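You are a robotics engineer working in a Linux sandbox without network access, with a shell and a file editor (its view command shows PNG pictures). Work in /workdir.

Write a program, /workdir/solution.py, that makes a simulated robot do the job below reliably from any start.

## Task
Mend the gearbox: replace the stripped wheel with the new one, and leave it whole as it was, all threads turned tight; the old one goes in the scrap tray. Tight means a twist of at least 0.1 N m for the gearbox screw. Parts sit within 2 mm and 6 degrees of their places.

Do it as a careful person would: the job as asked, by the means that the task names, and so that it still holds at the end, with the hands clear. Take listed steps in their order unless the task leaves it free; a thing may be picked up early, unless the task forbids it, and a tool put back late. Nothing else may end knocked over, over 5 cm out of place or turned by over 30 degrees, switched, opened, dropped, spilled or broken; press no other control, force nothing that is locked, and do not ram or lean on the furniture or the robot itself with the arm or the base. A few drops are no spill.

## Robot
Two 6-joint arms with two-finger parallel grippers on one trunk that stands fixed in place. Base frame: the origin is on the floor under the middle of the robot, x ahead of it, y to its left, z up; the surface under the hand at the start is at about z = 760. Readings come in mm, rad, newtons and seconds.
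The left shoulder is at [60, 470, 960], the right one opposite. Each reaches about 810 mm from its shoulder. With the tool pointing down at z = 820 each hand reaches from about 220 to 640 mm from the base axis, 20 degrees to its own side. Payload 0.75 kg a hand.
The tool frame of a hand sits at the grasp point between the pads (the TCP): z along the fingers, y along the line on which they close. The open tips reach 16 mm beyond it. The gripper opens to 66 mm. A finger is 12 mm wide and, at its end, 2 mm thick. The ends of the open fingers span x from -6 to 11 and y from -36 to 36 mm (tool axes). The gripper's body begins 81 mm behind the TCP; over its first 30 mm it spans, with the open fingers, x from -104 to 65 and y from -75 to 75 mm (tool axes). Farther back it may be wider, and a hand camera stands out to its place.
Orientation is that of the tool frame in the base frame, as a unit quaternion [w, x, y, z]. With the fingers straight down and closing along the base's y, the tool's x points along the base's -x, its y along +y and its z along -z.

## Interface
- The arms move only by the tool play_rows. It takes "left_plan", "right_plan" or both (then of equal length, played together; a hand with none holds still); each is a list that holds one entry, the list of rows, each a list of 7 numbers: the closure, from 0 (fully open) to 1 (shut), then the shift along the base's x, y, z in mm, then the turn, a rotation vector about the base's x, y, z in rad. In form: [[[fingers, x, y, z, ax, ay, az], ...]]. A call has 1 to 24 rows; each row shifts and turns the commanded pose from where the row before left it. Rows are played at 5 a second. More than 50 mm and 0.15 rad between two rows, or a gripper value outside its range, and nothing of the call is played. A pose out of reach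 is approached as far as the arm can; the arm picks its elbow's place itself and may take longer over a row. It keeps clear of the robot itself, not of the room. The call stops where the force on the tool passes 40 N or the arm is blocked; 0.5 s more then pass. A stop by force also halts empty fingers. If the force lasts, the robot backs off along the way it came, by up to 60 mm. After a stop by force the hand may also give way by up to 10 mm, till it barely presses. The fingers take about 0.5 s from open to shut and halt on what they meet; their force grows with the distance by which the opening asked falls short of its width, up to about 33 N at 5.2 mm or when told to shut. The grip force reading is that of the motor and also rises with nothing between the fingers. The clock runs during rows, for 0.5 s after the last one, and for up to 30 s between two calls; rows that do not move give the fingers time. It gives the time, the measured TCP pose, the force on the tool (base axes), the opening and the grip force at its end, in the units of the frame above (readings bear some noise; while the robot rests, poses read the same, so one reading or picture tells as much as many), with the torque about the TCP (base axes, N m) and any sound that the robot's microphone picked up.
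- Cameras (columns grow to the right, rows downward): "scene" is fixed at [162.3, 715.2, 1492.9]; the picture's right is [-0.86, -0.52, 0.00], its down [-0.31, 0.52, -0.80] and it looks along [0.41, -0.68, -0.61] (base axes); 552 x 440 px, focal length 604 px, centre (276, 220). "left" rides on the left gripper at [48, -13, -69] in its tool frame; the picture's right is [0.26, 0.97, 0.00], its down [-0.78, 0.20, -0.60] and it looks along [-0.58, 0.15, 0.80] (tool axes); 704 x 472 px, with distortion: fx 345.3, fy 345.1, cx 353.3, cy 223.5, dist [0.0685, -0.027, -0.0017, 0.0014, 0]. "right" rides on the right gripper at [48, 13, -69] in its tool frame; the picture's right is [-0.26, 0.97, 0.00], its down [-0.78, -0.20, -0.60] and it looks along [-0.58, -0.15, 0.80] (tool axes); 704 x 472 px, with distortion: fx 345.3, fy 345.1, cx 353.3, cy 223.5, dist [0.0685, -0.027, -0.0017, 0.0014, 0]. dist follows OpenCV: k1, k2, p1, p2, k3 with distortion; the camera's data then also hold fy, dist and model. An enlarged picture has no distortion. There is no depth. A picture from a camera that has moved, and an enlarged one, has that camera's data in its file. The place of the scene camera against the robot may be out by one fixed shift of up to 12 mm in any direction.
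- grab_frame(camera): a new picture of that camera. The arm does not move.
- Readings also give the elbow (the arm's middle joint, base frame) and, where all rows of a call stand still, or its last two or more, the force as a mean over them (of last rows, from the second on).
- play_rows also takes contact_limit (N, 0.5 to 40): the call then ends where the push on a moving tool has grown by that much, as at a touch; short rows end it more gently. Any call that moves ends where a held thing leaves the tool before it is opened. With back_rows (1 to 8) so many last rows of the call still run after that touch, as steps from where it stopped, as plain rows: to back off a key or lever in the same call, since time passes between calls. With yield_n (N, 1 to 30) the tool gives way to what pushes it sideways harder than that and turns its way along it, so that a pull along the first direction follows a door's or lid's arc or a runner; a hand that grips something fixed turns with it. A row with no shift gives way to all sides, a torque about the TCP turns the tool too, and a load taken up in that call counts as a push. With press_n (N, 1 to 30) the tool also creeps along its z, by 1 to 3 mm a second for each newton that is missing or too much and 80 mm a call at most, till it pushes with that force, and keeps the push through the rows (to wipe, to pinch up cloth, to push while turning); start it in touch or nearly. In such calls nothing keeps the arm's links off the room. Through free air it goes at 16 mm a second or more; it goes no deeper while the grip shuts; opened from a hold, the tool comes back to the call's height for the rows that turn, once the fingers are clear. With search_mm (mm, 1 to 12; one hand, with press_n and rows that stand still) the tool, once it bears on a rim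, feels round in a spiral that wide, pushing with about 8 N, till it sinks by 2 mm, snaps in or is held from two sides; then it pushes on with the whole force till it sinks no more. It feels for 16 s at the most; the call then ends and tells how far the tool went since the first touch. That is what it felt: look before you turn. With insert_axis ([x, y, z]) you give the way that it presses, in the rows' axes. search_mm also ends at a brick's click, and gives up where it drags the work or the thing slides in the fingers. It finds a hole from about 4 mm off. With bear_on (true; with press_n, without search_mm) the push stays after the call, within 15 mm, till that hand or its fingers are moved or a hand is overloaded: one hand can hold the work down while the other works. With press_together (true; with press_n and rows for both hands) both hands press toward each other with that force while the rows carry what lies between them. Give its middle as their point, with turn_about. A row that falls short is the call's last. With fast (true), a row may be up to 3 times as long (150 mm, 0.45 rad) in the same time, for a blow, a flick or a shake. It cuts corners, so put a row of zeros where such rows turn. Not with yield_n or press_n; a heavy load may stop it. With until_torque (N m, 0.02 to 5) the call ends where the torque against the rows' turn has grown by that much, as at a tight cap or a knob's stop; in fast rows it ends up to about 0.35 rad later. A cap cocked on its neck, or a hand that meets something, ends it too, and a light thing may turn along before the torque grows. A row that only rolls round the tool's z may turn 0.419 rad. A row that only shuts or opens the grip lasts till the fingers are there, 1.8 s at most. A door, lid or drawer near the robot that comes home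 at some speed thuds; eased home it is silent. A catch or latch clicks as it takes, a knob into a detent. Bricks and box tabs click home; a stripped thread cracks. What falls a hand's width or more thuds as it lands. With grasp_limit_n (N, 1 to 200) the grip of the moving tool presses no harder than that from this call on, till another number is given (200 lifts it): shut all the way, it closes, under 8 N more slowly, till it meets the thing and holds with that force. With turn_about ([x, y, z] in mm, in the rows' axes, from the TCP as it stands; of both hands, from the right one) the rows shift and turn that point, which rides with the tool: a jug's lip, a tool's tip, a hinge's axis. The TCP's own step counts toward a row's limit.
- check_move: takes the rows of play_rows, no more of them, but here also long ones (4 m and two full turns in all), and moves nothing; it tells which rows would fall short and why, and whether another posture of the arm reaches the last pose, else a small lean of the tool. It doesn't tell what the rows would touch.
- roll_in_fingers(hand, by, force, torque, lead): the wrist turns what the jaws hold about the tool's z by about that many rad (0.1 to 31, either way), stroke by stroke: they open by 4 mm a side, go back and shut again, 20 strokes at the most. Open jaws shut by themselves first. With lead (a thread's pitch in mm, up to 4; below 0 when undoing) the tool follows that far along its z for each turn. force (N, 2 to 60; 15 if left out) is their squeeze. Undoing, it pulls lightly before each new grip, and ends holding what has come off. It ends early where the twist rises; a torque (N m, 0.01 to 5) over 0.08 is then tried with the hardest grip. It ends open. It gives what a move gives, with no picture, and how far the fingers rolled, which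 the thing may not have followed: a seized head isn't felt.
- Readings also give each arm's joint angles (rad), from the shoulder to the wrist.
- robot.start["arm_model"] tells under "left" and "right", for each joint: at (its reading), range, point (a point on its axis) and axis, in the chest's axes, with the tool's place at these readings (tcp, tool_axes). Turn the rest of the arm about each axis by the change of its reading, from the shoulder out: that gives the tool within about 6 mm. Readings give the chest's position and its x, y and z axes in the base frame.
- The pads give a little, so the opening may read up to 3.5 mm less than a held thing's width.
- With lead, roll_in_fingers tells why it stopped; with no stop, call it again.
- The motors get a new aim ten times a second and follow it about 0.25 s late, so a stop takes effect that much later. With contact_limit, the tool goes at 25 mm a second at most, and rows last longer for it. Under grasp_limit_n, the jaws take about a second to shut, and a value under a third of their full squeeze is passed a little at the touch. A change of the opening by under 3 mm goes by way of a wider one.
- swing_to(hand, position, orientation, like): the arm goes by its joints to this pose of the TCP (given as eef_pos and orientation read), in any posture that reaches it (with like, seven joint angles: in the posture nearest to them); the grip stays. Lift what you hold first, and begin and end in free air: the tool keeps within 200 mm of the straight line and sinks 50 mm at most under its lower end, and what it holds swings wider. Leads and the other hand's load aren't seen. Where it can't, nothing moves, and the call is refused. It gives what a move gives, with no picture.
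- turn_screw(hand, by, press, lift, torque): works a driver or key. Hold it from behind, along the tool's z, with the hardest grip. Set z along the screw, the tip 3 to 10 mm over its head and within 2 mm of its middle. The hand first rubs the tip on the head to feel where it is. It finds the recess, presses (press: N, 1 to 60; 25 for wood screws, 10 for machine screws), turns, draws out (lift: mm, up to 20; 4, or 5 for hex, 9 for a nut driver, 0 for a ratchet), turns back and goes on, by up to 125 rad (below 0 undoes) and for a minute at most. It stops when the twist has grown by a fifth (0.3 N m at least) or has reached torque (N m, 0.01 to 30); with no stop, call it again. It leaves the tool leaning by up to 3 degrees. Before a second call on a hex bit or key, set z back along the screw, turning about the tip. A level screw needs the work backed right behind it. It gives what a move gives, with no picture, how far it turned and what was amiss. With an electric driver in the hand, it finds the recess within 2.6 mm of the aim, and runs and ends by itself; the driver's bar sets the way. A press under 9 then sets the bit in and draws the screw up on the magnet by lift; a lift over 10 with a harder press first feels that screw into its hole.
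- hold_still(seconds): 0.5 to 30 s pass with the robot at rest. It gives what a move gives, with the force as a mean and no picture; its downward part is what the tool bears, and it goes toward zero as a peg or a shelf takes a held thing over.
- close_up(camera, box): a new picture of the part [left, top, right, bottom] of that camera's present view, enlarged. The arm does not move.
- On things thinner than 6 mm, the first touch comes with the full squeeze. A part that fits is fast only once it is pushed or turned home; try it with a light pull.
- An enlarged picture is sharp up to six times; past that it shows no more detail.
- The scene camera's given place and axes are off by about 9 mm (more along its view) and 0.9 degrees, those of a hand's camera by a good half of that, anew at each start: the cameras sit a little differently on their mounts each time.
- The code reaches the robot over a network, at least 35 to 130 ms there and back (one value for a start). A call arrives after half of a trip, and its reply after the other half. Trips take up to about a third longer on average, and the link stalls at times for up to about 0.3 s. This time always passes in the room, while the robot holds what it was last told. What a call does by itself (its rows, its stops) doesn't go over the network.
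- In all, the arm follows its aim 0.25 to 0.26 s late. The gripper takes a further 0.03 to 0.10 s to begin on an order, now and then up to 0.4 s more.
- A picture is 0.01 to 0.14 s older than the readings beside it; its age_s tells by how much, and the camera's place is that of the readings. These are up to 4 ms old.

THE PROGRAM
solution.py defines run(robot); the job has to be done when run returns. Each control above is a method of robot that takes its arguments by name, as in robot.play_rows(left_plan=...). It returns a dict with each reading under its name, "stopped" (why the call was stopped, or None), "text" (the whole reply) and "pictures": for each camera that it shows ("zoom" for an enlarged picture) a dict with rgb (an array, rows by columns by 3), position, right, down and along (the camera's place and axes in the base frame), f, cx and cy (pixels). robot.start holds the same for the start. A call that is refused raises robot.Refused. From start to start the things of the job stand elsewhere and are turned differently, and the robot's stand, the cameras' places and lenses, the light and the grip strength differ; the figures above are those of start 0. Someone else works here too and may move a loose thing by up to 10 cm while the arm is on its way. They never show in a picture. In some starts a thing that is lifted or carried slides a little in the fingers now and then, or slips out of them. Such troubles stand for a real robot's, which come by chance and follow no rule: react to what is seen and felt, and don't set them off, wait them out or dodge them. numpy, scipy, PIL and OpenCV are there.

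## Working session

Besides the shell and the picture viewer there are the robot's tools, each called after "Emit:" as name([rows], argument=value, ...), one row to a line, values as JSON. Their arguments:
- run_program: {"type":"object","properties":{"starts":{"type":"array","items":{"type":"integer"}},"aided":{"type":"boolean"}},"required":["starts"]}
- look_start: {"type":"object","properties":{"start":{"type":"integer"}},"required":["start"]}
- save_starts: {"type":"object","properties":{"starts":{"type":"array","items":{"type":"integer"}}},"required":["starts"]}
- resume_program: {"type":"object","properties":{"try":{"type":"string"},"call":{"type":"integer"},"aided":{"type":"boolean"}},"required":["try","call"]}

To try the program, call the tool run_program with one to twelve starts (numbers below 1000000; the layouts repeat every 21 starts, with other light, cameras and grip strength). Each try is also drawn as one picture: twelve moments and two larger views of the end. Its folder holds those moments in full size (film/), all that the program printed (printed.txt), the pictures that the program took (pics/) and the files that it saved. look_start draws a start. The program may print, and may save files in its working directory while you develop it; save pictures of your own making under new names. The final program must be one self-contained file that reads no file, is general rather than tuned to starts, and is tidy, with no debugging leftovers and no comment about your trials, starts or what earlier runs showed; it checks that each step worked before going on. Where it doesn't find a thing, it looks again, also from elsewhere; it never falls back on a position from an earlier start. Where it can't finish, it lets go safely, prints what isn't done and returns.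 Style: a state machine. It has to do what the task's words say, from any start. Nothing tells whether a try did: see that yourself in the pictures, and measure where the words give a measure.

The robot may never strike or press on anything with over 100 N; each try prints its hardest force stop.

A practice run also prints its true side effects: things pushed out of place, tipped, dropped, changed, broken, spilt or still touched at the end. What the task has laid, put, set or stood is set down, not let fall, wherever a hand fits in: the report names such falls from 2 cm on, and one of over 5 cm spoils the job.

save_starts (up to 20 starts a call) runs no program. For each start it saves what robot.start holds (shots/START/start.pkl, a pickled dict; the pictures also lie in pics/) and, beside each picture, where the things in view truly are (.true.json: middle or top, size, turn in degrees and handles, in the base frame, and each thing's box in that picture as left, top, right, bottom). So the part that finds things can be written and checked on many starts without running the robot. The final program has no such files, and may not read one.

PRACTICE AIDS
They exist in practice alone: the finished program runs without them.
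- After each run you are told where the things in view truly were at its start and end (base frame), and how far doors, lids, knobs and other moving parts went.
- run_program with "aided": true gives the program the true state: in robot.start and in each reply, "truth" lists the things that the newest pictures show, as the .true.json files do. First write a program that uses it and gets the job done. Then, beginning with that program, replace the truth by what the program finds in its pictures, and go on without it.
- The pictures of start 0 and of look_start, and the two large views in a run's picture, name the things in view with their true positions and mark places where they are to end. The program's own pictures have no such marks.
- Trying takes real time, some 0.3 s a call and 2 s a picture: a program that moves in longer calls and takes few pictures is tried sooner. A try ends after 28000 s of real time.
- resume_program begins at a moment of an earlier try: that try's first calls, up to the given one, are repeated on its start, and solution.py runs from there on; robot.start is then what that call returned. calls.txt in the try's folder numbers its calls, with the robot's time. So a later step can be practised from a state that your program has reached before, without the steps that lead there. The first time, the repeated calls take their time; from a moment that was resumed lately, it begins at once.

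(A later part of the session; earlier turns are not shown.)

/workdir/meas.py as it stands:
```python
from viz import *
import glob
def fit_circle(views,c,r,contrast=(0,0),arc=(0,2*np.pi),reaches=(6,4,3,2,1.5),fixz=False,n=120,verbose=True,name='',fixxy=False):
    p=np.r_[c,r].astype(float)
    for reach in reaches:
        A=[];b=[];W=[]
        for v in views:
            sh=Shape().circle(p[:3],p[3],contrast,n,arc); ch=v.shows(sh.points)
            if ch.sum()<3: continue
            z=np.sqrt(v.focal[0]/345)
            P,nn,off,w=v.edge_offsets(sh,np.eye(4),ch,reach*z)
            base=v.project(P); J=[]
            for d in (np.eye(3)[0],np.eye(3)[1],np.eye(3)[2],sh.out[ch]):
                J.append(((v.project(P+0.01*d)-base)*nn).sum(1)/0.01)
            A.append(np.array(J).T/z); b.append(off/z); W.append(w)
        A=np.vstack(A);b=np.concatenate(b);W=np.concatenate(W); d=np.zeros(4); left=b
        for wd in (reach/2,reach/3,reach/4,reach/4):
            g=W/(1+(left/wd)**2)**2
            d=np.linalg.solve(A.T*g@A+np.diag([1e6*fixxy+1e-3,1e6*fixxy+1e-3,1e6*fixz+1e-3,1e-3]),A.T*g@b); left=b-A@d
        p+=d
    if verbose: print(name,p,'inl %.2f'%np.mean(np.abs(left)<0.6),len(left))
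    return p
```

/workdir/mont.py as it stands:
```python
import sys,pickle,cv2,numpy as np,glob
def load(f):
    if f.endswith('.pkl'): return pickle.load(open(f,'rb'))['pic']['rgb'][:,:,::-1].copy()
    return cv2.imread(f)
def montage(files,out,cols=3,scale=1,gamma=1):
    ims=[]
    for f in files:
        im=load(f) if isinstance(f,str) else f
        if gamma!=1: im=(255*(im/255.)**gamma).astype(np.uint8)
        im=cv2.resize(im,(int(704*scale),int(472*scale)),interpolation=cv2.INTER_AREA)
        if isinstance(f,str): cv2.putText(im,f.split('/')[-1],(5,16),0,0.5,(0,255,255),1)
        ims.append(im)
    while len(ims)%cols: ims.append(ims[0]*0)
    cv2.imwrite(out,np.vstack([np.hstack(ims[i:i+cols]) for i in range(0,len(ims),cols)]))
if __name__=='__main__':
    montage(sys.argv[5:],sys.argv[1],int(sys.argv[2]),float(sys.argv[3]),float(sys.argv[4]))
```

```bash
cd /workdir; cat src/f_job.py src/g_screws.py harness.py; cat exp_parts.py
```

```text
# ---------------------------------------------------------------- the job

BOARD_HEIGHT = 772.0
# Where each camera looks at the board from: the point below the hand, its height, the hand's roll.
SURVEY = {"right": [((0, -70), 170, 0.0), ((10, -130), 150, 1.7), ((-10, -90), 140, -1.7), ((-20, -50), 115, 0.3)],
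          "left": [((10, 70), 170, 0.0), ((20, 130), 150, -1.7), ((10, 90), 140, 1.7), ((10, 50), 115, -0.3)]}


class Job:
    def __init__(self, robot):
        self.robot = robot
        self.arms = {name: Arm(robot, name) for name in ("right", "left")}
        self.board = board_shape()

    def rest(self, arm):
        side = np.sign(arm.pivots[1][1])
        point = carry(arm.base(arm.errors), (310, side * 340, 1040))
        return hand_pose(point, arm.azimuth(point))

    def park(self, arm):
        arm.travel(self.rest(arm))

    def lookout(self, arm, point, height, roll=0.0):
        """A pose for looking at a point, over it or as near as the arm comfortably gets."""
        away = np.r_[point[:2], 0] - arm.shoulder * [1, 1, 0]
        place = arm.shoulder * [1, 1, 0] + away * min(1, 545 / norm(away)) + UP * height
        return hand_pose(place, bearing(away), roll=roll)

    def locate(self):
        pictures = {name: self.robot.start["pictures"][name] for name in self.arms}
        kit = find_board([arm.view_of(pictures[name]) for name, arm in self.arms.items()], BOARD_HEIGHT)
        for name, arm in self.arms.items():
            arm.rough_kit = kit
            arm.sight_board(arm.view_of(pictures[name]), self.board)
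        for arm in self.arms.values():
            arm.swing_to(arm.joints_for(self.rest(arm)))
        for name, arm in self.arms.items():
            taken = [pictures[name]]
            for point, height, roll in SURVEY[name]:
                arm.travel(self.lookout(arm, point, height, roll), gap=FULL_GAP)
                taken.append(arm.picture())
                arm.sight_board(arm.view_of(taken[-1]), self.board)
            arm.sight_fingers(taken)
            self.park(arm)

    # -- screws

    def screw_stance(self, screw):
        """The arm for a screw, its pose on the head by turning angle, and the angles that a stroke spans."""
        arm = min(self.arms.values(), key=lambda a: norm((screw - a.shoulder)[:2]))
        azimuth = arm.azimuth(screw)
        for lean in np.radians([0, 15, 20]):
            upright = hand_pose((0, 0, 0), azimuth, lean, grip=(2.5 + 10 * lean, 0, TIP_Z))
            angles = [a for a in np.linspace(-2.9, 2.9, 59)
                      if arm.reaches(frame(screw + UP * (EAR_TOP + 15), UP * a) @ upright, bend=0.25)]
            if len(angles) > 15:
                break
        inward = bearing(-screw) - azimuth - np.pi
        angles = [a for a in angles if abs(abs(wrapped(a - inward)) - CORNER_BEARING) > 0.4]
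        return arm, lambda angle, z: frame(screw + UP * z, UP * angle) @ upright, (angles[0], angles[-1]), lean

    def turn_screw(self, screw, way, strokes, **options):
        arm, pose, span, lean = self.screw_stance(screw)
        first, last = span[::way]
        count = int(abs(last - first) / (0.14 if lean else 0.38)) + 1
        angles = np.linspace(first, last, count + 1)
        print('span', span, lean)
        arm.travel(pose(first, 75), gap=SCREW_GAP)
        view = arm.view_of(arm.picture())
        arm.sight_board(view, self.board)
        arm.glide(pose(first, 58), learn=0.6)
        shift, lead_in = np.zeros(3), []
        for stroke in range(strokes):
            for attempt in range(6):
                target = frame(shift) @ pose(first, EAR_TOP - 1.5)
                arm.trace(lead_in + arm.run_up(target, 17), gap=SCREW_GAP)
                head = carry(inv(arm.tool), screw + UP * EAR_TOP) - carry(inv(pose(first, 0)), screw)
                miss = step_between(arm.tool, pose(first, EAR_TOP))[:3]
                print('   land', head, miss, shift, arm.reply[arm.name + '_wrist_force'])
                lead_in = [arm.joints_for(raised(arm.tool, 14))]
                shift[:2] += 0.35 * np.clip(miss[:2], -2, 2)
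                if abs(head[0]) < 2 and abs(head[1]) < 2 and miss[2] > -1.2:
                    break
                if norm(miss[:2]) < 2:
                    shift[2] -= 1
            held = inv(pose(first, 0)) @ arm.tool
            arm.set_gap(0)
            z0 = arm.tool[2, 3]
            held = inv(pose(first, 0)) @ arm.tool
            arm.glide(*[pose(a, 0.8 * (a - first) / (2 * np.pi)) @ held for a in angles[1:]], slack=0.03, **options)
            yield arm, arm.tool[2, 3] - z0
            arm.set_gap(13.5)
            lead_in = [arm.joints_for(pose(a, 58)) for a in angles[::-1]]
import sys,pickle,time,os,traceback
sys.path.insert(0,'/workdir')
import numpy as np, cv2, lib, viz
from lib import *
class Spy:
    def __init__(s,robot,n=0):
        s._r=robot; s.start=robot.start; s.Refused=robot.Refused; s.n=n; s.t=0; s.log=[]; s.last=None; s.truth=None
    def __getattr__(s,name):
        f=getattr(s._r,name)
        def call(**k):
            r=f(**k); s.n+=1; s.t=r.get('time_s',s.t); s.last=r
            if r.get('truth'): s.truth=r['truth']
            if r.get('stopped'): print(f'  [{s.n}] STOP {name}:',r['stopped'])
            if name not in('play_rows','grab_frame','close_up','swing_to') or 'out of reach' in r['text'] or any(x in k for x in('press_n','until_torque','search_mm')) or 'sound' in r['text'] or 'heard' in r['text']:
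                print(f'  [{s.n}] {name}:',' / '.join(l for l in r['text'].split('\n') if not l.startswith(('left_','right_','chest','time_s','left joints','right joints','truth')))[:500])
            s.log.append((s.n,name,k,{a:b for a,b in r.items() if a not in('pictures','truth')}))
            return r
        return call
def show(v,items=(),tag=''):
    cv2.imwrite(f'v{SPY.n:04d}_{tag}.jpg',viz.draw(v,items,f'{SPY.n} {tag}'),[1,92])
def keep(v,tag,**extra):
    d=dict(v.__dict__); d['rgb']=v.rgb.astype(np.uint8); d.pop('gray'); d.pop('fit',None); d['hidden']=np.packbits(v.hidden); d.update(extra)
    pickle.dump(d,open(f'k{SPY.n:04d}_{tag}.pkl','wb'))
_sb=Arm.sight_board
def sight_board(s,v,b,others=()):
    before=s.true_camera(v.joints,s.errors); ok=_sb(s,v,b,others); f=v.fit
    tip=lambda c:carry(c@inv(s.mount(s.errors)),(4,0,16))
    print(f'  [{SPY.n}] board {s.name} {ok} n={f.count} share={f.share:.2f} dev={norm(f.deviation):.1f} tip-innov',tip(v.pose)-tip(before),'resid',tip(v.pose)-tip(s.true_camera(v.joints,s.errors)))
    show(v,[(b,np.eye(4) if ok else f.pose,others)],'board'); return ok
Arm.sight_board=sight_board
_sf=Arm.sight_fingers
def sight_fingers(s,p):
    e=s.errors.copy(); ok=_sf(s,p); print('  fingers',s.name,ok,'mount before',e[6:9],e[9:12]*1e3,'after',s.errors[6:9],s.errors[9:12]*1e3,'off',s.errors[:6]*1e3); return ok
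Arm.sight_fingers=sight_fingers
JOB=None
def _state():
    job=JOB
    if job is None or SPY.n in SPY.states: return
    r=job.robot; job.robot=None; old={}
    for n,a in job.arms.items(): a.robot=None; old[n]=a.reply; a.reply={k:v for k,v in a.reply.items() if k not in('pictures','truth')}
    try: SPY.states[SPY.n]=pickle.dumps(job)
    finally:
        job.robot=r
        for n,a in job.arms.items(): a.robot=r; a.reply=old[n]
def _wrap(name):
    f=getattr(Arm,name)
    def g(s,*a,**k):
        _state(); return f(s,*a,**k)
    setattr(Arm,name,g)
for _n in('play','swing_to','picture'): _wrap(_n)
def begin(robot,run=None,n=None):
    global SPY,JOB
    if run is None:
        SPY=Spy(robot); SPY.states={}; JOB=Job(SPY); return JOB
    if n is None: n,job=pickle.load(open(run,'rb')); states={}
    else:
        states={k:v for k,v in pickle.load(open(f'/workdir/runs/{run}/states.pkl','rb')).items() if k<=n}; job=pickle.loads(states.pop(n))
    SPY=Spy(robot,n); SPY.states=states; job.robot=SPY
    for a in job.arms.values():
        a.robot=SPY
        if a.name+'_eef_pos' in robot.start: a.take(robot.start)
    JOB=job; return job
def checkpoint(job,tag):
    _state(); print(f'== {tag} call {SPY.n} t={SPY.t:.0f}',flush=True)
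def end():
    _state(); pickle.dump(SPY.states,open('states.pkl','wb')); pickle.dump(SPY.log,open('log.pkl','wb')); print('END calls',SPY.n,'t',SPY.t)
def guarded(f):
    def run(robot):
        try: f(robot)
        except Exception: traceback.print_exc(file=sys.stdout)
        finally: end()
    return run
def snap(arm,tag,point=None,width=220):
    if point is None: v=arm.view_of(arm.picture())
    else:
        v=View(SPY.start['pictures'][arm.name] if 'pictures' in SPY.start and arm.name in SPY.start['pictures'] else NATIVE,arm.true_camera(arm.joints,arm.errors))
        u,w=v.project(point)[0]; hh=width*472/704; u=np.clip(u,width/2,704-width/2); w=np.clip(w,hh/2,472-hh/2)
        v=arm.view_of(arm.picture([int(u-width/2),int(w-hh/2),int(u+width/2),int(w+hh/2)]))
    show(v,tag=tag); keep(v,tag,tool=arm.tool,gap=arm.gap); return v
NATIVE=pickle.load(open('/workdir/shots/0/start.pkl','rb'))['pictures']['left']
def truth(*names):
    for t in SPY.truth or []:
        if any(n in t['name'] for n in names) and 'size' in t and 'centre' in t: print('     T',t['name'],t['centre'],t['size'],'yaw',t['yaw'],'tilt',t['tilt'],t['foot_top_z'])
def where(arm,tag='',grip=(0,0,16),ref=(0,0,0)):
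    T=arm.tool; r=arm.reply; h=arm.name
    print(f'  [{SPY.n}] {tag}: tip',carry(T,grip)-ref,'z-axis',np.degrees(T[:2,2]),'roll %.2f'%arm.joints[5],'gap',arm.gap,'grip',r[h+'_gripper_force'],'F',r[h+'_wrist_force'],'M',r[h+'_torque'])
def scene(tag,point,width=100):
    p=NATIVE_SCENE if 'scene' not in SPY.start.get('pictures',{}) else SPY.start['pictures']['scene']
    a=JOB.arms['right']; v=View(p,a.base(a.errors)@camera_pose(p)); u,w=v.project(point)[0]; hh=width*440/552
    q=SPY.close_up(camera='scene',box=[int(u-width/2),int(w-hh/2),int(u+width/2),int(w+hh/2)])['pictures']['zoom']
    v=View(q,a.base(a.errors)@camera_pose(q)); show(v,tag=tag); keep(v,tag); return v
NATIVE_SCENE=pickle.load(open('/workdir/shots/0/start.pkl','rb'))['pictures']['scene']
import sys; sys.path.insert(0,'/workdir')
import harness
from harness import *
def at(a,P,z,lean,az=None): 
    P=np.r_[P[:2],0]; return hand_pose(P+UP*z,a.azimuth(P) if az is None else az,lean,grip=(3+6*lean,0,16))
def G(a): return (3+6*LEAN,0,16)
@guarded
def run(robot):
    global LEAN
    job=begin(robot,'031_start0',191)
    a=job.arms['left']; K=np.array([-0.35,-0.3,0]); LEAN=L=a.lean_for(K+UP*100)
    a.travel(at(a,K,75,L),gap=40,height=90); snap(a,'ring')
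    a.trace(a.run_up(at(a,K,42.5,L),25),learn=0.5); where(a,'land',G(a)); a.set_gap(0); where(a,'shut',G(a)); snap(a,'ringheld')
    T=a.tool; a.glide(raised(T,10),raised(T,25)); where(a,'up',G(a)); snap(a,'ringheld'); snap(a,'ringheldz',carry(a.tool,G(a)),260); truth('ring','motor','stripped')
    P=np.array([-45,240,0])
    a.glide(at(a,P,67,L),at(a,P,20,L)); a.glide(at(a,P,0,L)); where(a,'down',G(a)); snap(a,'ringheld'); truth('ring'); a.set_gap(40); a.glide(at(a,P,30,L)); snap(a,'ring'); snap(a,'ringz',P,260); truth('ring')
    job.park(a); checkpoint(job,'ring off')
    a=job.arms['right']; LEAN=L=a.lean_for(K+UP*100)
    a.travel(at(a,K,95,L),gap=66); v=snap(a,'old'); a.sight_board(v,job.board); keep(v,'old'); snap(a,'oldz',K+UP*35,300)
    a.glide(at(a,K,65,L),gap=36,learn=0.5)
    a.trace(a.run_up(at(a,K,29,L),25),learn=0.5); where(a,'land',G(a)); a.set_gap(0); where(a,'shut',G(a)); snap(a,'oldheld')
    T=a.tool
    for h in (12,25,38,60):
        a.glide(raised(T,h)); where(a,'up',G(a)); snap(a,'oldheld'); truth('stripped','motor')
    checkpoint(job,'old lifted')
    a.glide(at(a,(50,-135),92,L,np.pi/3),at(a,TRAY,92,L,np.pi/2)); snap(a,'oldheld'); a.glide(at(a,TRAY,40,L,np.pi/2)); a.glide(at(a,TRAY,18,L,np.pi/2)); where(a,'down',G(a),TRAY); snap(a,'oldheld'); truth('stripped')
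    a.set_gap(36); a.glide(at(a,TRAY,90,L,np.pi/2)); snap(a,'tray'); truth('stripped')
    a.travel(at(a,K,95,L),gap=66); v=snap(a,'empty'); a.sight_board(v,job.board); keep(v,'empty'); snap(a,'emptyz',K+UP*35,300)
    job.park(a); checkpoint(job,'old out')
    a=job.arms['left']; LEAN=L=a.lean_for(K+UP*100); W=np.array([74.,188,0])
    for roll in (1.6,-1.6,0):
        a.travel(hand_pose(W+UP*80,a.azimuth(W),0,roll),gap=66,height=90); v=snap(a,'new'); a.sight_board(v,job.board); keep(v,'new'); snap(a,'newz',W+UP*20,280)
    a.glide(at(a,W,50,L),gap=36,learn=0.5)
    a.trace(a.run_up(at(a,W,15,L),25),learn=0.5); where(a,'land',G(a),W); a.set_gap(0); where(a,'shut',G(a),W); snap(a,'newheld')
    T=a.tool; a.glide(raised(T,65)); snap(a,'newheld'); truth('wheel')
    a.glide(at(a,K,80,L)); snap(a,'newheld'); where(a,'over',G(a)); truth('wheel'); checkpoint(job,'new over')
    for z in (60,50,40,33,26):
        a.glide(at(a,K,z,L)); where(a,'z%d'%z,G(a)); snap(a,'newheld'); truth('wheel','motor')
    a.set_gap(36); a.glide(at(a,K,90,L)); snap(a,'newin'); snap(a,'newinz',K+UP*35,300); truth('wheel','motor')
```

View /workdir/start0/pics/000_scene.png

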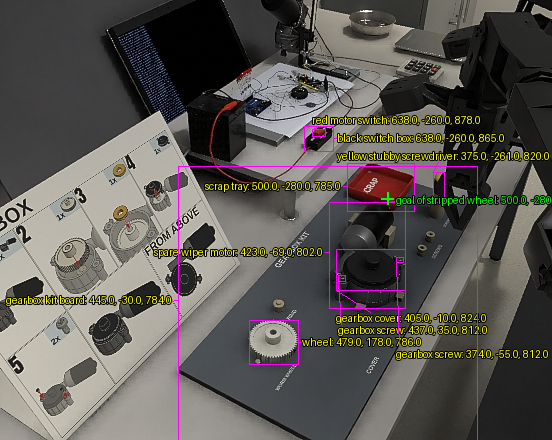

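```bash
cd /workdir; ls runs | tail -8; ls runs/034_start0 | head -100; cat runs/034_start0/printed.txt | cut -c1-220 | head -90; cat m7.py m8.py viz.py
```

```text
027_start0
028_start0
029_start0
030_start0
031_start0
032_start0
033_start0
034_start0
calls.txt
film
film.png
k0195_ring.pkl
k0198_ringheld.pkl
k0200_ringheld.pkl
k0201_ringheldz.pkl
k0204_ringheld.pkl
k0207_ring.pkl
k0208_ringz.pkl
k0214_old.pkl
k0215_oldz.pkl
k0219_oldheld.pkl
k0221_oldheld.pkl
k0223_oldheld.pkl
k0225_oldheld.pkl
k0227_oldheld.pkl
k0229_oldheld.pkl
k0232_oldheld.pkl
k0235_tray.pkl
k0239_empty.pkl
k0240_emptyz.pkl
k0246_new.pkl
k0247_newz.pkl
k0252_new.pkl
k0253_newz.pkl
k0256_new.pkl
k0257_newz.pkl
k0261_newheld.pkl
k0263_newheld.pkl
k0265_newheld.pkl
k0267_newheld.pkl
k0269_newheld.pkl
k0271_newheld.pkl
k0273_newheld.pkl
k0275_newheld.pkl
k0278_newin.pkl
k0279_newinz.pkl
log.pkl
pics
printed.txt
solution.py
states.pkl
v0195_ring.jpg
v0198_ringheld.jpg
v0200_ringheld.jpg
v0201_ringheldz.jpg
v0204_ringheld.jpg
v0207_ring.jpg
v0208_ringz.jpg
v0214_board.jpg
v0214_old.jpg
v0215_oldz.jpg
v0219_oldheld.jpg
v0221_oldheld.jpg
v0223_oldheld.jpg
v0225_oldheld.jpg
v0227_oldheld.jpg
v0229_oldheld.jpg
v0232_oldheld.jpg
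v0235_tray.jpg
v0239_board.jpg
v0239_empty.jpg
v0240_emptyz.jpg
v0246_board.jpg
v0246_new.jpg
v0247_newz.jpg
v0252_board.jpg
v0252_new.jpg
v0253_newz.jpg
v0256_board.jpg
v0256_new.jpg
v0257_newz.jpg
v0261_newheld.jpg
v0263_newheld.jpg
v0265_newheld.jpg
v0267_newheld.jpg
v0269_newheld.jpg
v0271_newheld.jpg
v0273_newheld.jpg
v0275_newheld.jpg
v0278_newin.jpg
v0279_newinz.jpg
  [196] land: tip [-0.18  0.84 38.92] z-axis [ 4.06 -5.94] roll -0.06 gap 39.8 grip 0.0 F [1.8, -2.6, 2.3] M [0.12, 0.0, -0.11]
  [197] shut: tip [-0.85  0.64 37.35] z-axis [ 4.11 -5.98] roll -0.05 gap 28.5 grip 33.0 F [2.3, -1.9, 4.1] M [-0.04, 0.07, -0.07]
  [199] up: tip [-1.4   0.98 58.32] z-axis [ 3.93 -5.61] roll -0.05 gap 28.5 grip 32.6 F [-0.6, 0.2, -5.8] M [-0.14, 0.04, 0.02]
     T brass thrust ring [404.0, -9.0, 838.0] [29.0, 29.0, 5.0] yaw -89.0 tilt 1 [835.0, 840.0]
     T stripped wheel [404.0, -10.0, 800.0] [73.0, 73.0, 28.0] yaw -90.0 tilt 0 [786.0, 814.0]
     T spare wiper motor [423.0, -69.0, 802.0] [229.0, 128.0, 61.0] yaw -90.0 tilt 0 [771.0, 833.0]
  [203] down: tip [-44.18 240.82   2.02] z-axis [ 6.12 -4.78] roll -0.06 gap 28.5 grip 32.9 F [2.6, -0.1, 3.0] M [0.08, 0.09, -0.06]
     T brass thrust ring [362.0, 231.0, 781.0] [29.0, 29.0, 5.0] yaw -74.0 tilt 0 [778.0, 783.0]
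     T brass thrust ring [362.0, 231.0, 774.0] [29.0, 29.0, 5.0] yaw -74.0 tilt 0 [772.0, 777.0]
== ring off call 211 t=462
  [214] board right True n=98 share=1.00 dev=0.5 tip-innov [-0.02 -0.35  0.1 ] resid [-0.01 -0.27  0.07]
  [217] land: tip [-0.59 -1.88 29.45] z-axis [1.39 1.82] roll 0.02 gap 35.5 grip 0.0 F [0.8, 1.6, 3.1] M [-0.12, -0.01, 0.13]
  [218] shut: tip [-1.78 -1.06 28.81] z-axis [1.25 1.95] roll 0.02 gap 23.0 grip 33.1 F [-6.4, -8.3, 4.4] M [0.05, -0.12, 0.14]
  [220] up: tip [-1.6  -1.69 32.66] z-axis [1.11 1.8 ] roll 0.02 gap 23.0 grip 33.2 F [3.2, 4.4, -7.1] M [0.18, -0.08, -0.04]
     T stripped wheel [404.0, -10.0, 804.0] [73.0, 73.0, 28.0] yaw -90.0 tilt 0 [790.0, 818.0]
     T spare wiper motor [423.0, -69.0, 802.0] [229.0, 128.0, 61.0] yaw -90.0 tilt 0 [771.0, 833.0]
  [222] up: tip [-1.53 -1.63 45.55] z-axis [0.99 1.63] roll 0.02 gap 22.7 grip 32.7 F [2.0, 2.1, -6.2] M [0.13, -0.08, -0.06]
     T stripped wheel [404.0, -10.0, 817.0] [73.0, 73.0, 28.0] yaw -90.0 tilt 1 [802.0, 831.0]
     T spare wiper motor [423.0, -69.0, 802.0] [229.0, 128.0, 61.0] yaw -90.0 tilt 0 [771.0, 833.0]
  [224] up: tip [-1.44 -1.53 58.1 ] z-axis [0.88 1.48] roll 0.02 gap 23.0 grip 32.5 F [3.1, 2.8, -5.3] M [0.11, -0.02, 0.01]
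     T stripped wheel [405.0, -10.0, 830.0] [73.0, 73.0, 28.0] yaw -90.0 tilt 1 [816.0, 845.0]
     T spare wiper motor [423.0, -69.0, 802.0] [229.0, 128.0, 61.0] yaw -90.0 tilt 0 [771.0, 833.0]
  [226] up: tip [-1.7  -1.76 80.91] z-axis [0.88 1.47] roll 0.02 gap 22.7 grip 33.1 F [6.1, 9.1, -3.1] M [-0.12, -0.01, 0.01]
     T stripped wheel [404.0, -10.0, 854.0] [73.0, 73.0, 28.0] yaw -90.0 tilt 1 [839.0, 868.0]
     T spare wiper motor [423.0, -69.0, 802.0] [229.0, 128.0, 61.0] yaw -90.0 tilt 0 [771.0, 833.0]
== old lifted call 227 t=475
  [231] down: tip [ 0.18 -1.79 14.7 ] z-axis [-0.12  2.4 ] roll -1.18 gap 22.6 grip 33.1 F [2.4, -0.4, 3.2] M [0.02, 0.08, 0.06]
     T stripped wheel [499.0, -281.0, 790.0] [73.0, 73.0, 28.0] yaw -54.0 tilt 0 [776.0, 804.0]
     T stripped wheel [499.0, -281.0, 790.0] [73.0, 73.0, 28.0] yaw -54.0 tilt 0 [776.0, 804.0]
  [239] board right True n=97 share=1.00 dev=0.6 tip-innov [-0.05 -0.31  0.1 ] resid [-0.04 -0.27  0.06]
== old out call 243 t=493
  [246] board left True n=41 share=1.00 dev=0.4 tip-innov [0.11 0.11 0.19] resid [0.03 0.07 0.08]
  [252] board left True n=58 share=0.95 dev=0.7 tip-innov [-0.01 -0.2  -0.24] resid [ 0.04 -0.17 -0.17]
  [256] board left True n=65 share=1.00 dev=0.9 tip-innov [ 0.31 -0.1  -0.44] resid [ 0.16 -0.03 -0.3 ]
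  [259] land: tip [-2.01  0.03 15.15] z-axis [ 6.09 -4.12] roll -0.05 gap 35.7 grip 0.0 F [1.8, -0.3, 3.0] M [0.14, 0.06, -0.09]
  [260] shut: tip [-1.96  0.06 15.1 ] z-axis [ 6.05 -4.09] roll -0.05 gap 22.7 grip 33.1 F [-5.9, 4.1, 4.5] M [-0.03, -0.22, -0.05]
     T wheel [478.0, 178.0, 851.0] [73.0, 73.0, 28.0] yaw 69.0 tilt 0 [837.0, 865.0]
     T stripped wheel [499.0, -281.0, 790.0] [73.0, 73.0, 28.0] yaw -54.0 tilt 0 [776.0, 804.0]
  [265] over: tip [-2.66 -1.83 77.64] z-axis [ 4.06 -5.82] roll -0.06 gap 22.7 grip 33.0 F [-11.4, 13.5, -2.0] M [0.07, -0.12, 0.11]
     T wheel [403.0, -13.0, 849.0] [73.0, 73.0, 28.0] yaw 49.0 tilt 0 [835.0, 863.0]
     T stripped wheel [499.0, -281.0, 790.0] [73.0, 73.0, 28.0] yaw -54.0 tilt 0 [776.0, 804.0]
== new over call 265 t=520
  [266] z60: tip [-0.78  0.34 57.83] z-axis [ 4.18 -5.75] roll -0.05 gap 22.7 grip 32.9 F [1.7, -1.9, 3.5] M [-0.01, 0.12, -0.09]
     T wheel [405.0, -10.0, 828.0] [73.0, 73.0, 28.0] yaw 50.0 tilt 1 [813.0, 843.0]
     T stripped wheel [499.0, -281.0, 790.0] [73.0, 73.0, 28.0] yaw -54.0 tilt 0 [776.0, 804.0]
     T spare wiper motor [423.0, -69.0, 802.0] [229.0, 128.0, 61.0] yaw -90.0 tilt 0 [771.0, 833.0]
  [268] z50: tip [-1.    0.37 48.08] z-axis [ 4.16 -5.71] roll -0.05 gap 22.7 grip 33.1 F [0.9, -2.8, 2.3] M [0.16, 0.02, 0.07]
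     T wheel [405.0, -10.0, 819.0] [73.0, 73.0, 28.0] yaw 50.0 tilt 1 [804.0, 834.0]
     T stripped wheel [499.0, -281.0, 790.0] [73.0, 73.0, 28.0] yaw -54.0 tilt 0 [776.0, 804.0]
     T spare wiper motor [423.0, -69.0, 802.0] [229.0, 128.0, 61.0] yaw -90.0 tilt 0 [771.0, 833.0]
  [270] z40: tip [-1.03  0.64 38.2 ] z-axis [ 4.18 -5.73] roll -0.05 gap 22.7 grip 33.7 F [1.4, -1.5, 3.7] M [0.15, 0.06, 0.06]
     T wheel [405.0, -10.0, 809.0] [73.0, 73.0, 28.0] yaw 50.0 tilt 1 [794.0, 824.0]
     T stripped wheel [499.0, -281.0, 790.0] [73.0, 73.0, 28.0] yaw -54.0 tilt 0 [776.0, 804.0]
     T spare wiper motor [423.0, -69.0, 802.0] [229.0, 128.0, 61.0] yaw -90.0 tilt 0 [771.0, 833.0]
  [272] z33: tip [-0.99  0.63 31.66] z-axis [ 4.24 -5.8 ] roll -0.05 gap 22.7 grip 33.0 F [1.1, -2.3, 2.9] M [0.15, 0.06, 0.08]
     T wheel [405.0, -10.0, 802.0] [73.0, 73.0, 28.0] yaw 50.0 tilt 1 [787.0, 817.0]
     T stripped wheel [499.0, -281.0, 790.0] [73.0, 73.0, 28.0] yaw -54.0 tilt 0 [776.0, 804.0]
     T spare wiper motor [423.0, -69.0, 802.0] [229.0, 128.0, 61.0] yaw -90.0 tilt 0 [771.0, 833.0]
  [274] z26: tip [-0.97  0.35 29.4 ] z-axis [ 4.29 -5.88] roll -0.05 gap 22.7 grip 32.8 F [1.8, -3.5, 10.3] M [0.18, 0.09, 0.05]
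     T wheel [405.0, -10.0, 800.0] [73.0, 73.0, 28.0] yaw 50.0 tilt 1 [785.0, 815.0]
     T stripped wheel [499.0, -281.0, 790.0] [73.0, 73.0, 28.0] yaw -54.0 tilt 0 [776.0, 804.0]
     T spare wiper motor [423.0, -69.0, 802.0] [229.0, 128.0, 61.0] yaw -90.0 tilt 0 [771.0, 833.0]
     T wheel [405.0, -10.0, 800.0] [73.0, 73.0, 28.0] yaw 49.0 tilt 0 [786.0, 814.0]
     T stripped wheel [499.0, -281.0, 790.0] [73.0, 73.0, 28.0] yaw -54.0 tilt 0 [776.0, 804.0]
     T spare wiper motor [423.0, -69.0, 802.0] [229.0, 128.0, 61.0] yaw -90.0 tilt 0 [771.0, 833.0]
END calls 279 t 528.2
from meas import *
import time
L=lambda *p:[(f[5:],kload(f)) for q in p for f in sorted(glob.glob('runs/'+q))]
HEAD=head_shape()
def recess(v,c,radii):
    a=np.arange(96)*np.pi/48; P=np.array([c+r*heading(x) for r in radii for x in a])
    g=cv2.remap(v.gray,v.project(P).astype(np.float32)[None],None,cv2.INTER_LINEAR)[0].reshape(len(radii),-1).mean(0)
    h=(g*np.exp(4j*a)).mean(); return np.degrees(np.angle(-h))/4%90, abs(h)/g.std()*2**.5, abs(h)/g.mean()
for n,v in L('013_start0/k*','024_start0/k*','030_start0/k0152*','030_start0/k0173*'):
    side=1 if n.startswith('030') else -1
    c=np.array((-.8,-.5,0))+side*55*heading(np.radians(55.3))+UP*50
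    t=time.time(); P=v.likely_places(HEAD,frame(c),7,0.15,2); t=time.time()-t
    p=P[0][1][:3,3]; d=p-v.pose[:3,3]; d/=norm(d); s=np.linalg.lstsq(d[:2,None],(c-p)[:2],rcond=None)[0][0]; q=p+s*d
    print(n,'%.2f %.2f'%(P[0][0],P[1][0]),'z',q-c*[1,1,0],'%.2fs'%t,np.array(recess(v,p,(3.3,3.5,3.7))),np.array(recess(v,p,(2.4,2.7,3.0))))
print()
ims=[]
for pat,shape,gh,lean,yaw in(('031_start0/k016[024]_k*',cover_shape(),21,7.5,1),('034_start0/k020[014]_ringh*',ring_shape(),-4,7.5,0),('034_start0/k022[579]_oldh*',wheel_shape(),15,2.5,0),('034_start0/k026[357]_newh*',wheel_shape(),15,7.5,0)):
    for n,v in L(pat):
        lean_=np.radians(lean); held=inv(hand_pose(UP*gh,0,lean_,grip=(3+6*lean_,0,16)))
        if yaw: held=held@frame(turn=UP*np.radians(55+53.7))
        t=time.time(); f=Fit([v],shape,v.tool@held,[3,.7,3,.02,.1,.03],pivot=v.tool@frame((3,0,10)),starts=12,reaches=(16,10,6))
        print(n,f.step*[1,1,1,57,57,57],f.count,'%.2f'%f.share,f.pose[:3,3]+[405,-10,772],np.degrees(f.pose[:2,2]),'%.2fs'%(time.time()-t)); ims.append(draw(v,[(shape,f.pose)],n))
montage(ims,'v/m.png',3,0.7)
from meas import *
L=lambda *p:[(f[5:],kload(f)) for q in p for f in sorted(glob.glob('runs/'+q))]
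HEAD=head_shape()
def patch(v):
    c=np.array((-.8,-.5,0))-55*heading(np.radians(55.3))+UP*49
    p=v.likely_places(HEAD,frame(c),7,0.15,1)[0][1][:3,3]
    g=v.from_above(p,2.9,0.1)[0].mean(2); return cv2.GaussianBlur(g,None,1)-cv2.GaussianBlur(g,None,6)
rows=[]
for pat in('013_start0/k*','024_start0/k*'):
    P=[patch(v) for n,v in L(pat)]
    print(np.array([[cv2.matchTemplate(a,b[4:-4,4:-4],cv2.TM_CCOEFF_NORMED).max() for a in P] for b in P]))
    rows.append(np.hstack([cv2.resize(np.clip(128+p/p.std()*45,0,255).astype(np.uint8),(120,120)) for p in (P+[P[0]*-1]*3)[:11]]))
cv2.imwrite('v/m.png',np.vstack(rows))
R=[v for n,v in L('031_start0/k*_inzz.pkl')]
for V,c in((R,(-.4,-.3,42)),([v for n,v in L('034_start0/k0208*')],(-44.3,241,0))):
  for z,r in((4.5,14.9),(5,14.3),(5,6.1),(4.5,5.5)): fit_circle(V,np.array(c)+UP*z,r,reaches=(1,.8,.8),fixz=True)
import lib,cv2,numpy as np,pickle
from lib import *
from mont import montage
np.set_printoptions(precision=2,suppress=True,linewidth=170)
def cam_of(p):
    T=np.eye(4); T[:3,:3]=Rotation.from_matrix(np.array([p['right'],p['down'],p['along']]).T).as_matrix(); T[:3,3]=p['position']; return T
def draw(v,items=(),text='',gamma=0.7,mask=True):
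    im=(255*(v.rgb[:,:,::-1]/255.)**gamma).astype(np.uint8).copy()
    if mask:
        c,_=cv2.findContours(v.hidden.copy(),cv2.RETR_LIST,cv2.CHAIN_APPROX_SIMPLE); cv2.drawContours(im,c,-1,(255,120,0),1)
    for it in items:
        shape,pose=it[:2]; ch=v.in_sight(shape,pose,it[2] if len(it)>2 else ())
        if not ch.any(): continue
        z=np.sqrt(v.focal[0]/345)
        P,n,off,w=v.edge_offsets(shape,pose,ch,2*z)
        for p,o in zip(v.project(P),off): cv2.circle(im,tuple((p*16).astype(int)),20,(0,255,0) if abs(o)<z else (0,0,255),-1,cv2.LINE_AA,4)
    cv2.putText(im,text,(5,20),0,0.6,(0,255,255),2); return im
def kload(f):
    d=pickle.load(open(f,'rb')); v=View.__new__(View); v.__dict__.update(d); v.rgb=v.rgb.astype(np.float32); v.gray=v.rgb.mean(2)
    v.hidden=np.unpackbits(v.hidden)[:v.gray.size].reshape(v.gray.shape); return v
def ray(v,uv):
    K=np.array([[v.focal[0],0,v.centre[0]],[0,v.focal[1],v.centre[1]],[0,0,1]]); n=cv2.undistortPoints(np.array(uv,float).reshape(-1,1,2),K,np.array(v.distortion,float)).reshape(-1,2)
    return np.c_[n,np.ones(len(n))]@v.pose[:3,:3].T
def back(v,uv,z):
    r=ray(v,uv); return v.pose[:3,3]+r*((z-v.pose[2,3])/r[:,2])[:,None]
def lines(im,v,P,col=(0,0,255),closed=True):
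    cv2.polylines(im,[(v.project(np.array(P,float))*16).astype(np.int32)],closed,col,1,cv2.LINE_AA,4)
def ring(c,r): return np.array([np.array(c,float)+r*heading(a) for a in np.arange(60)*np.pi/30])
```

```bash
cd /workdir; python3 mont.py v/m.png 3 0.6 0.7 runs/034_start0/v0195_ring.jpg runs/034_start0/v0200_ringheld.jpg runs/034_start0/v0214_old.jpg runs/034_start0/v0227_oldheld.jpg runs/034_start0/v0235_tray.jpg runs/034_start0/v0239_empty.jpg runs/034_start0/v0256_new.jpg runs/034_start0/v0265_newheld.jpg runs/034_start0/v0278_newin.jpg; cat m6.py; cat runs/030_start0/printed.txt | cut -c1-200 | head -70; cat runs/030_start0/solution.py; cat runs/031_start0/solution.py
```

```text
from meas import *
import time
L=lambda *p:[(f[5:],kload(f)) for q in p for f in sorted(glob.glob('runs/'+q))]
def test(V,shape,z,spread,centre=(40,130),half=220,yaws=(0,)):
    ims=[]
    for n,v in V:
        t=time.time(); P=sorted([p for y in yaws for p in v.likely_places(shape,frame((*centre,z),UP*y),half,1,3)],key=lambda p:-p[0])[:3]; t=time.time()-t
        f=Fit([v],shape,P[0][1],spread,reaches=(5,3))
        print(n,' '.join('%.2f(%d,%d)'%(s,*p[:2,3]) for s,p in P),'fit',f.pose[:3,3],np.degrees(turn_of(f.pose)),'n %d share %.2f'%(f.count,f.share),'%.1fs'%t)
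        ims.append(draw(v,[(shape,f.pose)],n))
    return ims
S=[2,2,1,.03,.03,.05]
ims=test(L('034_start0/k0207*','034_start0/k0214_old*','034_start0/k0246_new*','034_start0/k0252_new*','031_start0/k0169*'),wheel_shape(),0,S)[1:4]
ims+=test(L('034_start0/k0235*'),wheel_shape(),4,S,(95,-270),80)
ims+=test(L('034_start0/k0278*','034_start0/k0214_old*','034_start0/k0239_e*'),wheel_shape(),14,S,(0,0),80)[:1]
ims+=test(L('034_start0/k0207*','034_start0/k0246_new*','034_start0/k0208*'),ring_shape(),0,S)[:2]
ims+=test(L('034_start0/k0195*','031_start0/k01??_in.pkl','034_start0/k0239_e*','034_start0/k0278*'),ring_shape(),42,S,(0,0),60)[:1]
ims+=test(L('031_start0/k0169*','034_start0/k0252_new*'),cover_shape(),0,S,yaws=(1.1,))[:1]
ims+=test(L('031_start0/k0155*','030_start0/k01??_in.pkl','034_start0/k0278*'),cover_shape(),34,S,(0,0),60,yaws=(EAR_BEARING,))[:1]
ims+=test(L('031_start0/k01??_in.pkl','034_start0/k0195*','034_start0/k0239_e*','034_start0/k0278*','031_start0/k0155*'),housing_shape(),0,[1,1,.2,.003,.003,.02],(0,0),10,yaws=(EAR_BEARING,))[4:6]
montage(ims,'v/m.png',3,0.7)
span (np.float64(-2.9), np.float64(2.4)) 0.0
  [108] board left False n=22 share=0.92 dev=0.7 tip-innov [0. 0. 0.] resid [0. 0. 0.]
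   land [-0.34  0.36  0.72] [-0.47 -0.14 -0.72] [0. 0. 0.] [7.2, -6.4, 11.4]
  [113] stroke 0 dz 0.69: tip [ 0.25  1.76 44.12] z-axis [-0.06 -0.26] roll 2.35 gap 9.6 grip 33.3 F [6.7, -7.4, 2.4] M [0.03, -0.15, -0.04]
   land [ 0.   -0.41  0.8 ] [ 0.25  0.31 -0.8 ] [-0.16 -0.05  0.  ] [4.5, -4.5, 10.3]
  [119] stroke 1 dz 0.89: tip [ 0.29  1.78 44.38] z-axis [-0.36 -0.07] roll 2.35 gap 9.7 grip 33.1 F [5.5, -6.5, 3.1] M [-0.07, -0.09, -0.07]
   land [-0.37  0.67  1.13] [-0.66 -0.33 -1.13] [-0.08  0.06  0.  ] [0.4, 1.6, 9.4]
  [124] stroke 2 dz 0.68: tip [ 0.35  1.74 44.3 ] z-axis [-0.16 -0.07] roll 2.35 gap 9.7 grip 32.6 F [9.6, -11.1, 6.7] M [0.2, 0.06, -0.08]
   land [-0.41 -0.12  0.91] [-0.22  0.35 -0.9 ] [-0.31 -0.06  0.  ] [-5.0, 7.8, 6.2]
  [129] stroke 3 dz 1.03: tip [ 0.24  2.09 44.57] z-axis [-0.12  0.07] roll 2.37 gap 9.6 grip 33.1 F [-1.9, 2.0, 2.8] M [-0.08, -0.15, -0.11]
   land [-0.58  0.53  1.04] [-0.75 -0.1  -1.04] [-0.39  0.07  0.  ] [3.1, -2.6, 8.5]
  [134] stroke 4 dz 0.71: tip [ 0.16  1.99 44.41] z-axis [-0.22  0.05] roll 2.36 gap 9.5 grip 32.9 F [-3.5, 3.4, 1.4] M [-0.13, -0.08, -0.1]
   land [ 0.22 -0.9   0.75] [ 0.69  0.65 -0.75] [-0.65  0.03  0.  ] [7.2, -6.5, 10.7]
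  [139] stroke 5 dz 0.82: tip [ 0.34  2.47 44.39] z-axis [-0.28  0.08] roll 2.36 gap 9.4 grip 33.1 F [9.8, -10.8, 5.9] M [0.1, 0.11, -0.1]
   land [-0.49 -0.42  0.99] [-0.13  0.66 -0.99] [-0.41  0.26  0.  ] [4.5, -3.7, 9.1]
  [144] stroke 6 dz 0.95: tip [ 0.49  1.96 44.57] z-axis [-0.07  0.  ] roll 2.37 gap 9.5 grip 33.3 F [-5.1, 7.9, -0.9] M [-0.06, -0.19, -0.13]
   land [-0.94 -0.94  0.93] [-0.18  1.27 -0.92] [-0.45  0.49  0.  ] [5.3, -5.9, 10.2]
  [149] stroke 7 dz 0.02: tip [ 0.2   1.62 43.71] z-axis [-0.3   0.26] roll 2.37 gap 9.4 grip 33.3 F [7.4, -7.7, 4.4] M [-0.1, -0.07, -0.07]
     T gearbox screw [435.0, 34.0, 818.0] [11.0, 11.0, 15.0] yaw 165.0 tilt 0 [810.0, 825.0]
     T gearbox screw [373.0, -56.0, 818.0] [11.0, 11.0, 15.0] yaw -154.0 tilt 0 [810.0, 825.0]
== undone call 152 t=395
  [157] : tip [-2.15 -2.63 79.47] z-axis [-0.02  0.7 ] roll -1.27 gap 39.4 grip 0.0 F [5.5, -8.0, -2.2] M [0.1, 0.05, 0.04]
  [158] : tip [-2.09 -1.64 97.6 ] z-axis [0.49 0.28] roll -1.28 gap 0.1 grip 26.1 F [-2.9, 4.7, 1.0] M [-0.03, -0.12, 0.14]
  [160] : tip [ -5.94   3.71 109.56] z-axis [-0.16  1.15] roll -1.28 gap 0.1 grip 25.9 F [0.7, 0.6, -1.9] M [-0.07, -0.07, 0.13]
     T gearbox cover [404.0, -11.0, 824.0] [127.0, 90.0, 35.0] yaw -124.0 tilt 0 [806.0, 841.0]
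     T gearbox screw [435.0, 34.0, 818.0] [11.0, 11.0, 15.0] yaw 165.0 tilt 0 [810.0, 825.0]
     T gearbox screw [373.0, -56.0, 818.0] [11.0, 11.0, 15.0] yaw -154.0 tilt 0 [810.0, 825.0]
  [162] : tip [ -9.05   9.26 139.68] z-axis [0.26 0.95] roll -1.28 gap 0.1 grip 25.7 F [2.3, -2.5, -3.2] M [-0.12, -0.03, -0.02]
     T gearbox cover [404.0, -11.0, 824.0] [127.0, 90.0, 35.0] yaw -124.0 tilt 0 [806.0, 841.0]
     T gearbox screw [435.0, 34.0, 818.0] [11.0, 11.0, 15.0] yaw 165.0 tilt 0 [810.0, 825.0]
     T gearbox screw [373.0, -56.0, 818.0] [11.0, 11.0, 15.0] yaw -154.0 tilt 0 [810.0, 825.0]
== lifted call 163 t=408
  [164] : tip [-16.4  147.97  94.01] z-axis [ 1.31 -0.27] roll -1.43 gap 0.1 grip 25.7 F [1.6, -1.3, 3.4] M [0.02, 0.1, 0.03]
  [166] : tip [-13.9  144.49  81.63] z-axis [ 1.73 -0.89] roll -1.43 gap 0.1 grip 25.9 F [-0.2, -1.0, 2.7] M [0.12, 0.0, 0.06]
     T gearbox cover [404.0, -11.0, 824.0] [127.0, 90.0, 35.0] yaw -124.0 tilt 0 [806.0, 841.0]
     T gearbox screw [435.0, 34.0, 818.0] [11.0, 11.0, 15.0] yaw 165.0 tilt 0 [810.0, 825.0]
     T gearbox screw [373.0, -56.0, 818.0] [11.0, 11.0, 15.0] yaw -154.0 tilt 0 [810.0, 825.0]
== cover off call 170 t=414
  [172] board left True n=128 share=1.00 dev=0.6 tip-innov [-0.24  0.22 -0.27] resid [-0.06  0.09 -0.13]
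  [176] board left True n=122 share=0.99 dev=0.8 tip-innov [-0.27  0.15  0.31] resid [-0.1   0.06  0.25]
  [181] board left True n=146 share=0.97 dev=1.2 tip-innov [-0.47  0.16  0.26] resid [-0.3   0.05  0.26]
  [186] board left True n=67 share=1.00 dev=0.6 tip-innov [-0.25 -0.1   0.07] resid [-0.18 -0.09  0.05]
{'name': 'wheel', 'centre': [479.0, 178.0, 786.0], 'size': [73.0, 73.0, 28.0], 'yaw': 69.0, 'tilt': 0, 'foot_top_z': [772.0, 800.0]}
{'name': 'gearbox cover', 'centre': [404.0, -11.0, 824.0], 'size': [127.0, 90.0, 35.0], 'yaw': -124.0, 'tilt': 0, 'foot_top_z': [806.0, 841.0]}
{'name': 'gearbox screw', 'centre': [435.0, 34.0, 818.0], 'size': [11.0, 11.0, 15.0], 'yaw': 165.0, 'tilt': 0, 'foot_top_z': [810.0, 825.0]}
{'name': 'gearbox screw', 'centre': [373.0, -56.0, 818.0], 'size': [11.0, 11.0, 15.0], 'yaw': -154.0, 'tilt': 0, 'foot_top_z': [810.0, 825.0]}
{'name': 'scrap', 'top': [500.0, -280.0, 776.0], 'size': [104.0, 99.0], 'yaw': -90.0}
{'name': 'spare wiper motor', 'centre': [422.0, -70.0, 802.0], 'size': [229.0, 128.0, 61.0], 'yaw': -89.0, 'tilt': 0, 'foot_top_z': [771.0, 833.0]}
{'name': 'gearbox kit board', 'centre': [445.0, -30.0, 784.0], 'size': [640.0, 260.0, 48.0], 'yaw': -90.0, 'tilt': 0, 'foot_top_z': [760.0, 808.0]}
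{'name': 'yellow stubby screwdriver', 'centre': [375.0, -261.0, 820.0], 'size': [95.0, 36.0, 33.0], 'yaw': 96.0, 'tilt': 83, 'foot_top_z': [771.0, 869.0], 'handles': [[375.0, -265.0, 846.0]]}
{'name': 'scrap tray', 'centre': [500.0, -280.0, 785.0], 'size': [110.0, 105.0, 26.0], 'yaw': -90.0, 'tilt': 0, 'foot_top_z': [772.0, 798.0]}
{'name': 'red battery lead', 'centre': [693.0, -100.0, 880.0], 'corners': [[759.0, -102.0, 963.0], [740.0, -48.0, 880.0], [636.0, -148.0, 857.0], [638.0, -221.0, 863.0]], 'top_z': 963.0}
{'name': 'black switch box', 'centre': [638.0, -260.0, 865.0], 'size': [70.0, 32.0, 20.0], 'yaw': -90.0, 'tilt': 0, 'foot_top_z': [855.0, 875.0]}
{'name': 'red motor switch', 'centre': [638.0, -260.0, 878.0], 'handles': [[638.0, -261.0, 881.0]], 'moves': 'turns', 'axis': [1.0, 0.0, 0.0], 'pivot': [638.0, -260.0, 876.0], 'now': 12.0, 'shut_open'
{'name': 'red crocodile clip', 'centre': [759.0, -128.0, 963.0], 'size': [44.0, 12.0, 10.0], 'yaw': -85.0, 'tilt': 0, 'foot_top_z': [958.0, 968.0]}
{'name': 'red supply lead', 'centre': [650.0, -400.0, 861.0], 'corners': [[701.0, -471.0, 873.0], [638.0, -299.0, 863.0], [638.0, -299.0, 863.0], [665.0, -463.0, 865.0]], 'top_z': 874.0}
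{'name': 'lead battery', 'centre': [793.0, -131.0, 908.0], 'size': [68.0, 91.0, 107.0], 'yaw': -85.0, 'tilt': 0, 'foot_top_z': [855.0, 962.0]}
{'name': 'gearbox leaflet', 'centre': [724.0, 256.0, 893.0], 'size': [420.0, 193.0, 265.0], 'yaw': -91.0, 'tilt': 0, 'foot_top_z': [760.0, 1025.0]}
END calls 187 t 441.4
import sys; sys.path.insert(0,'/workdir')
import harness
from harness import *
@guarded
def run(robot):
    job=begin(robot,'/workdir/runs/013_start0/ck0100_turned.pkl')
    a=job.arms['right']; a.set_gap(13.5); a.glide(raised(a.tool,18)); job.park(a)
    for x in job.arms.values(): x.in_step=True
    S=55*heading(EAR_BEARING)+[-0.7,0,0]
    for k,(a,dz) in enumerate(job.turn_screw(S,1,8)):
        where(a,'stroke %d dz %.2f'%(k,dz),ref=S)
    a.glide(raised(a.tool,20)); snap(a,'s',S+UP*45,150); truth('gearbox screw')
    checkpoint(job,'undone')
    K=np.array([-0.7,0,0]); az=a.azimuth(K)
    at=lambda z:hand_pose(K+UP*z,az,roll=wrapped(EAR_BEARING-az+np.pi),grip=(3,0,16))
    a.travel(at(90),gap=40); snap(a,'k')
    a.trace(a.run_up(at(55),25),learn=0.5); where(a); a.set_gap(0); where(a); snap(a,'k')
    T=a.tool; a.glide(raised(T,10)); where(a); snap(a,'k'); truth('gearbox screw','cover')
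    a.glide(raised(T,45)); where(a); snap(a,'k'); truth('gearbox screw','cover')
    checkpoint(job,'lifted')
    P=frame((-10,146,0))@T
    a.glide(raised(P,45),raised(P,-20)); where(a); snap(a,'k')
    a.glide(raised(P,-36)); where(a); snap(a,'k'); a.set_gap(40); a.glide(raised(P,10)); snap(a,'k'); truth('gearbox screw','cover')
    checkpoint(job,'cover off')
    for roll in (0,1.6,-1.6,2.9):
        T=hand_pose(UP*95,az,roll=roll)@frame((25,0,0))
        a.travel(T,gap=66); v=snap(a,'in'); a.sight_board(v,job.board); keep(v,'in'); snap(a,'inz',UP*30,300)
    for t in harness.SPY.truth: print(t)
import sys; sys.path.insert(0,'/workdir')
import harness
from harness import *
@guarded
def run(robot):
    job=begin(robot,'030_start0',152)
    a=job.arms['left']
    K=np.array([-0.7,0,0]); az=a.azimuth(K); lean=a.lean_for(K+UP*100); print(np.degrees(lean))
    at=lambda z,K=K:hand_pose(K+UP*z,a.azimuth(K),lean,grip=(3,0,16))
    a.travel(at(90),gap=40); snap(a,'k'); where(a)
    a.trace(a.run_up(at(55),25),learn=0.5); where(a); a.set_gap(0); where(a); snap(a,'k')
    T=a.tool; a.glide(raised(T,10)); where(a); snap(a,'k'); truth('gearbox screw','cover')
    a.glide(raised(T,45)); where(a); snap(a,'k'); truth('gearbox screw','cover')
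    checkpoint(job,'lifted')
    P=np.array([-20,140,0])
    a.glide(at(100,P),at(35,P)); where(a); snap(a,'k')
    a.glide(at(19,P)); where(a); snap(a,'k'); a.set_gap(40); a.glide(at(60,P)); snap(a,'k'); truth('gearbox screw','cover')
    checkpoint(job,'cover off')
    for roll in (0,1.6,-1.6,2.9):
        T=hand_pose(UP*95,az,lean,roll=roll)@frame((25 if roll==0 else 0,0,0))
        a.travel(T,gap=66); v=snap(a,'in'); a.sight_board(v,job.board); keep(v,'in'); snap(a,'inz',UP*30,300); snap(a,'inzz',UP*35,130)
    for t in harness.SPY.truth: print(t)
```

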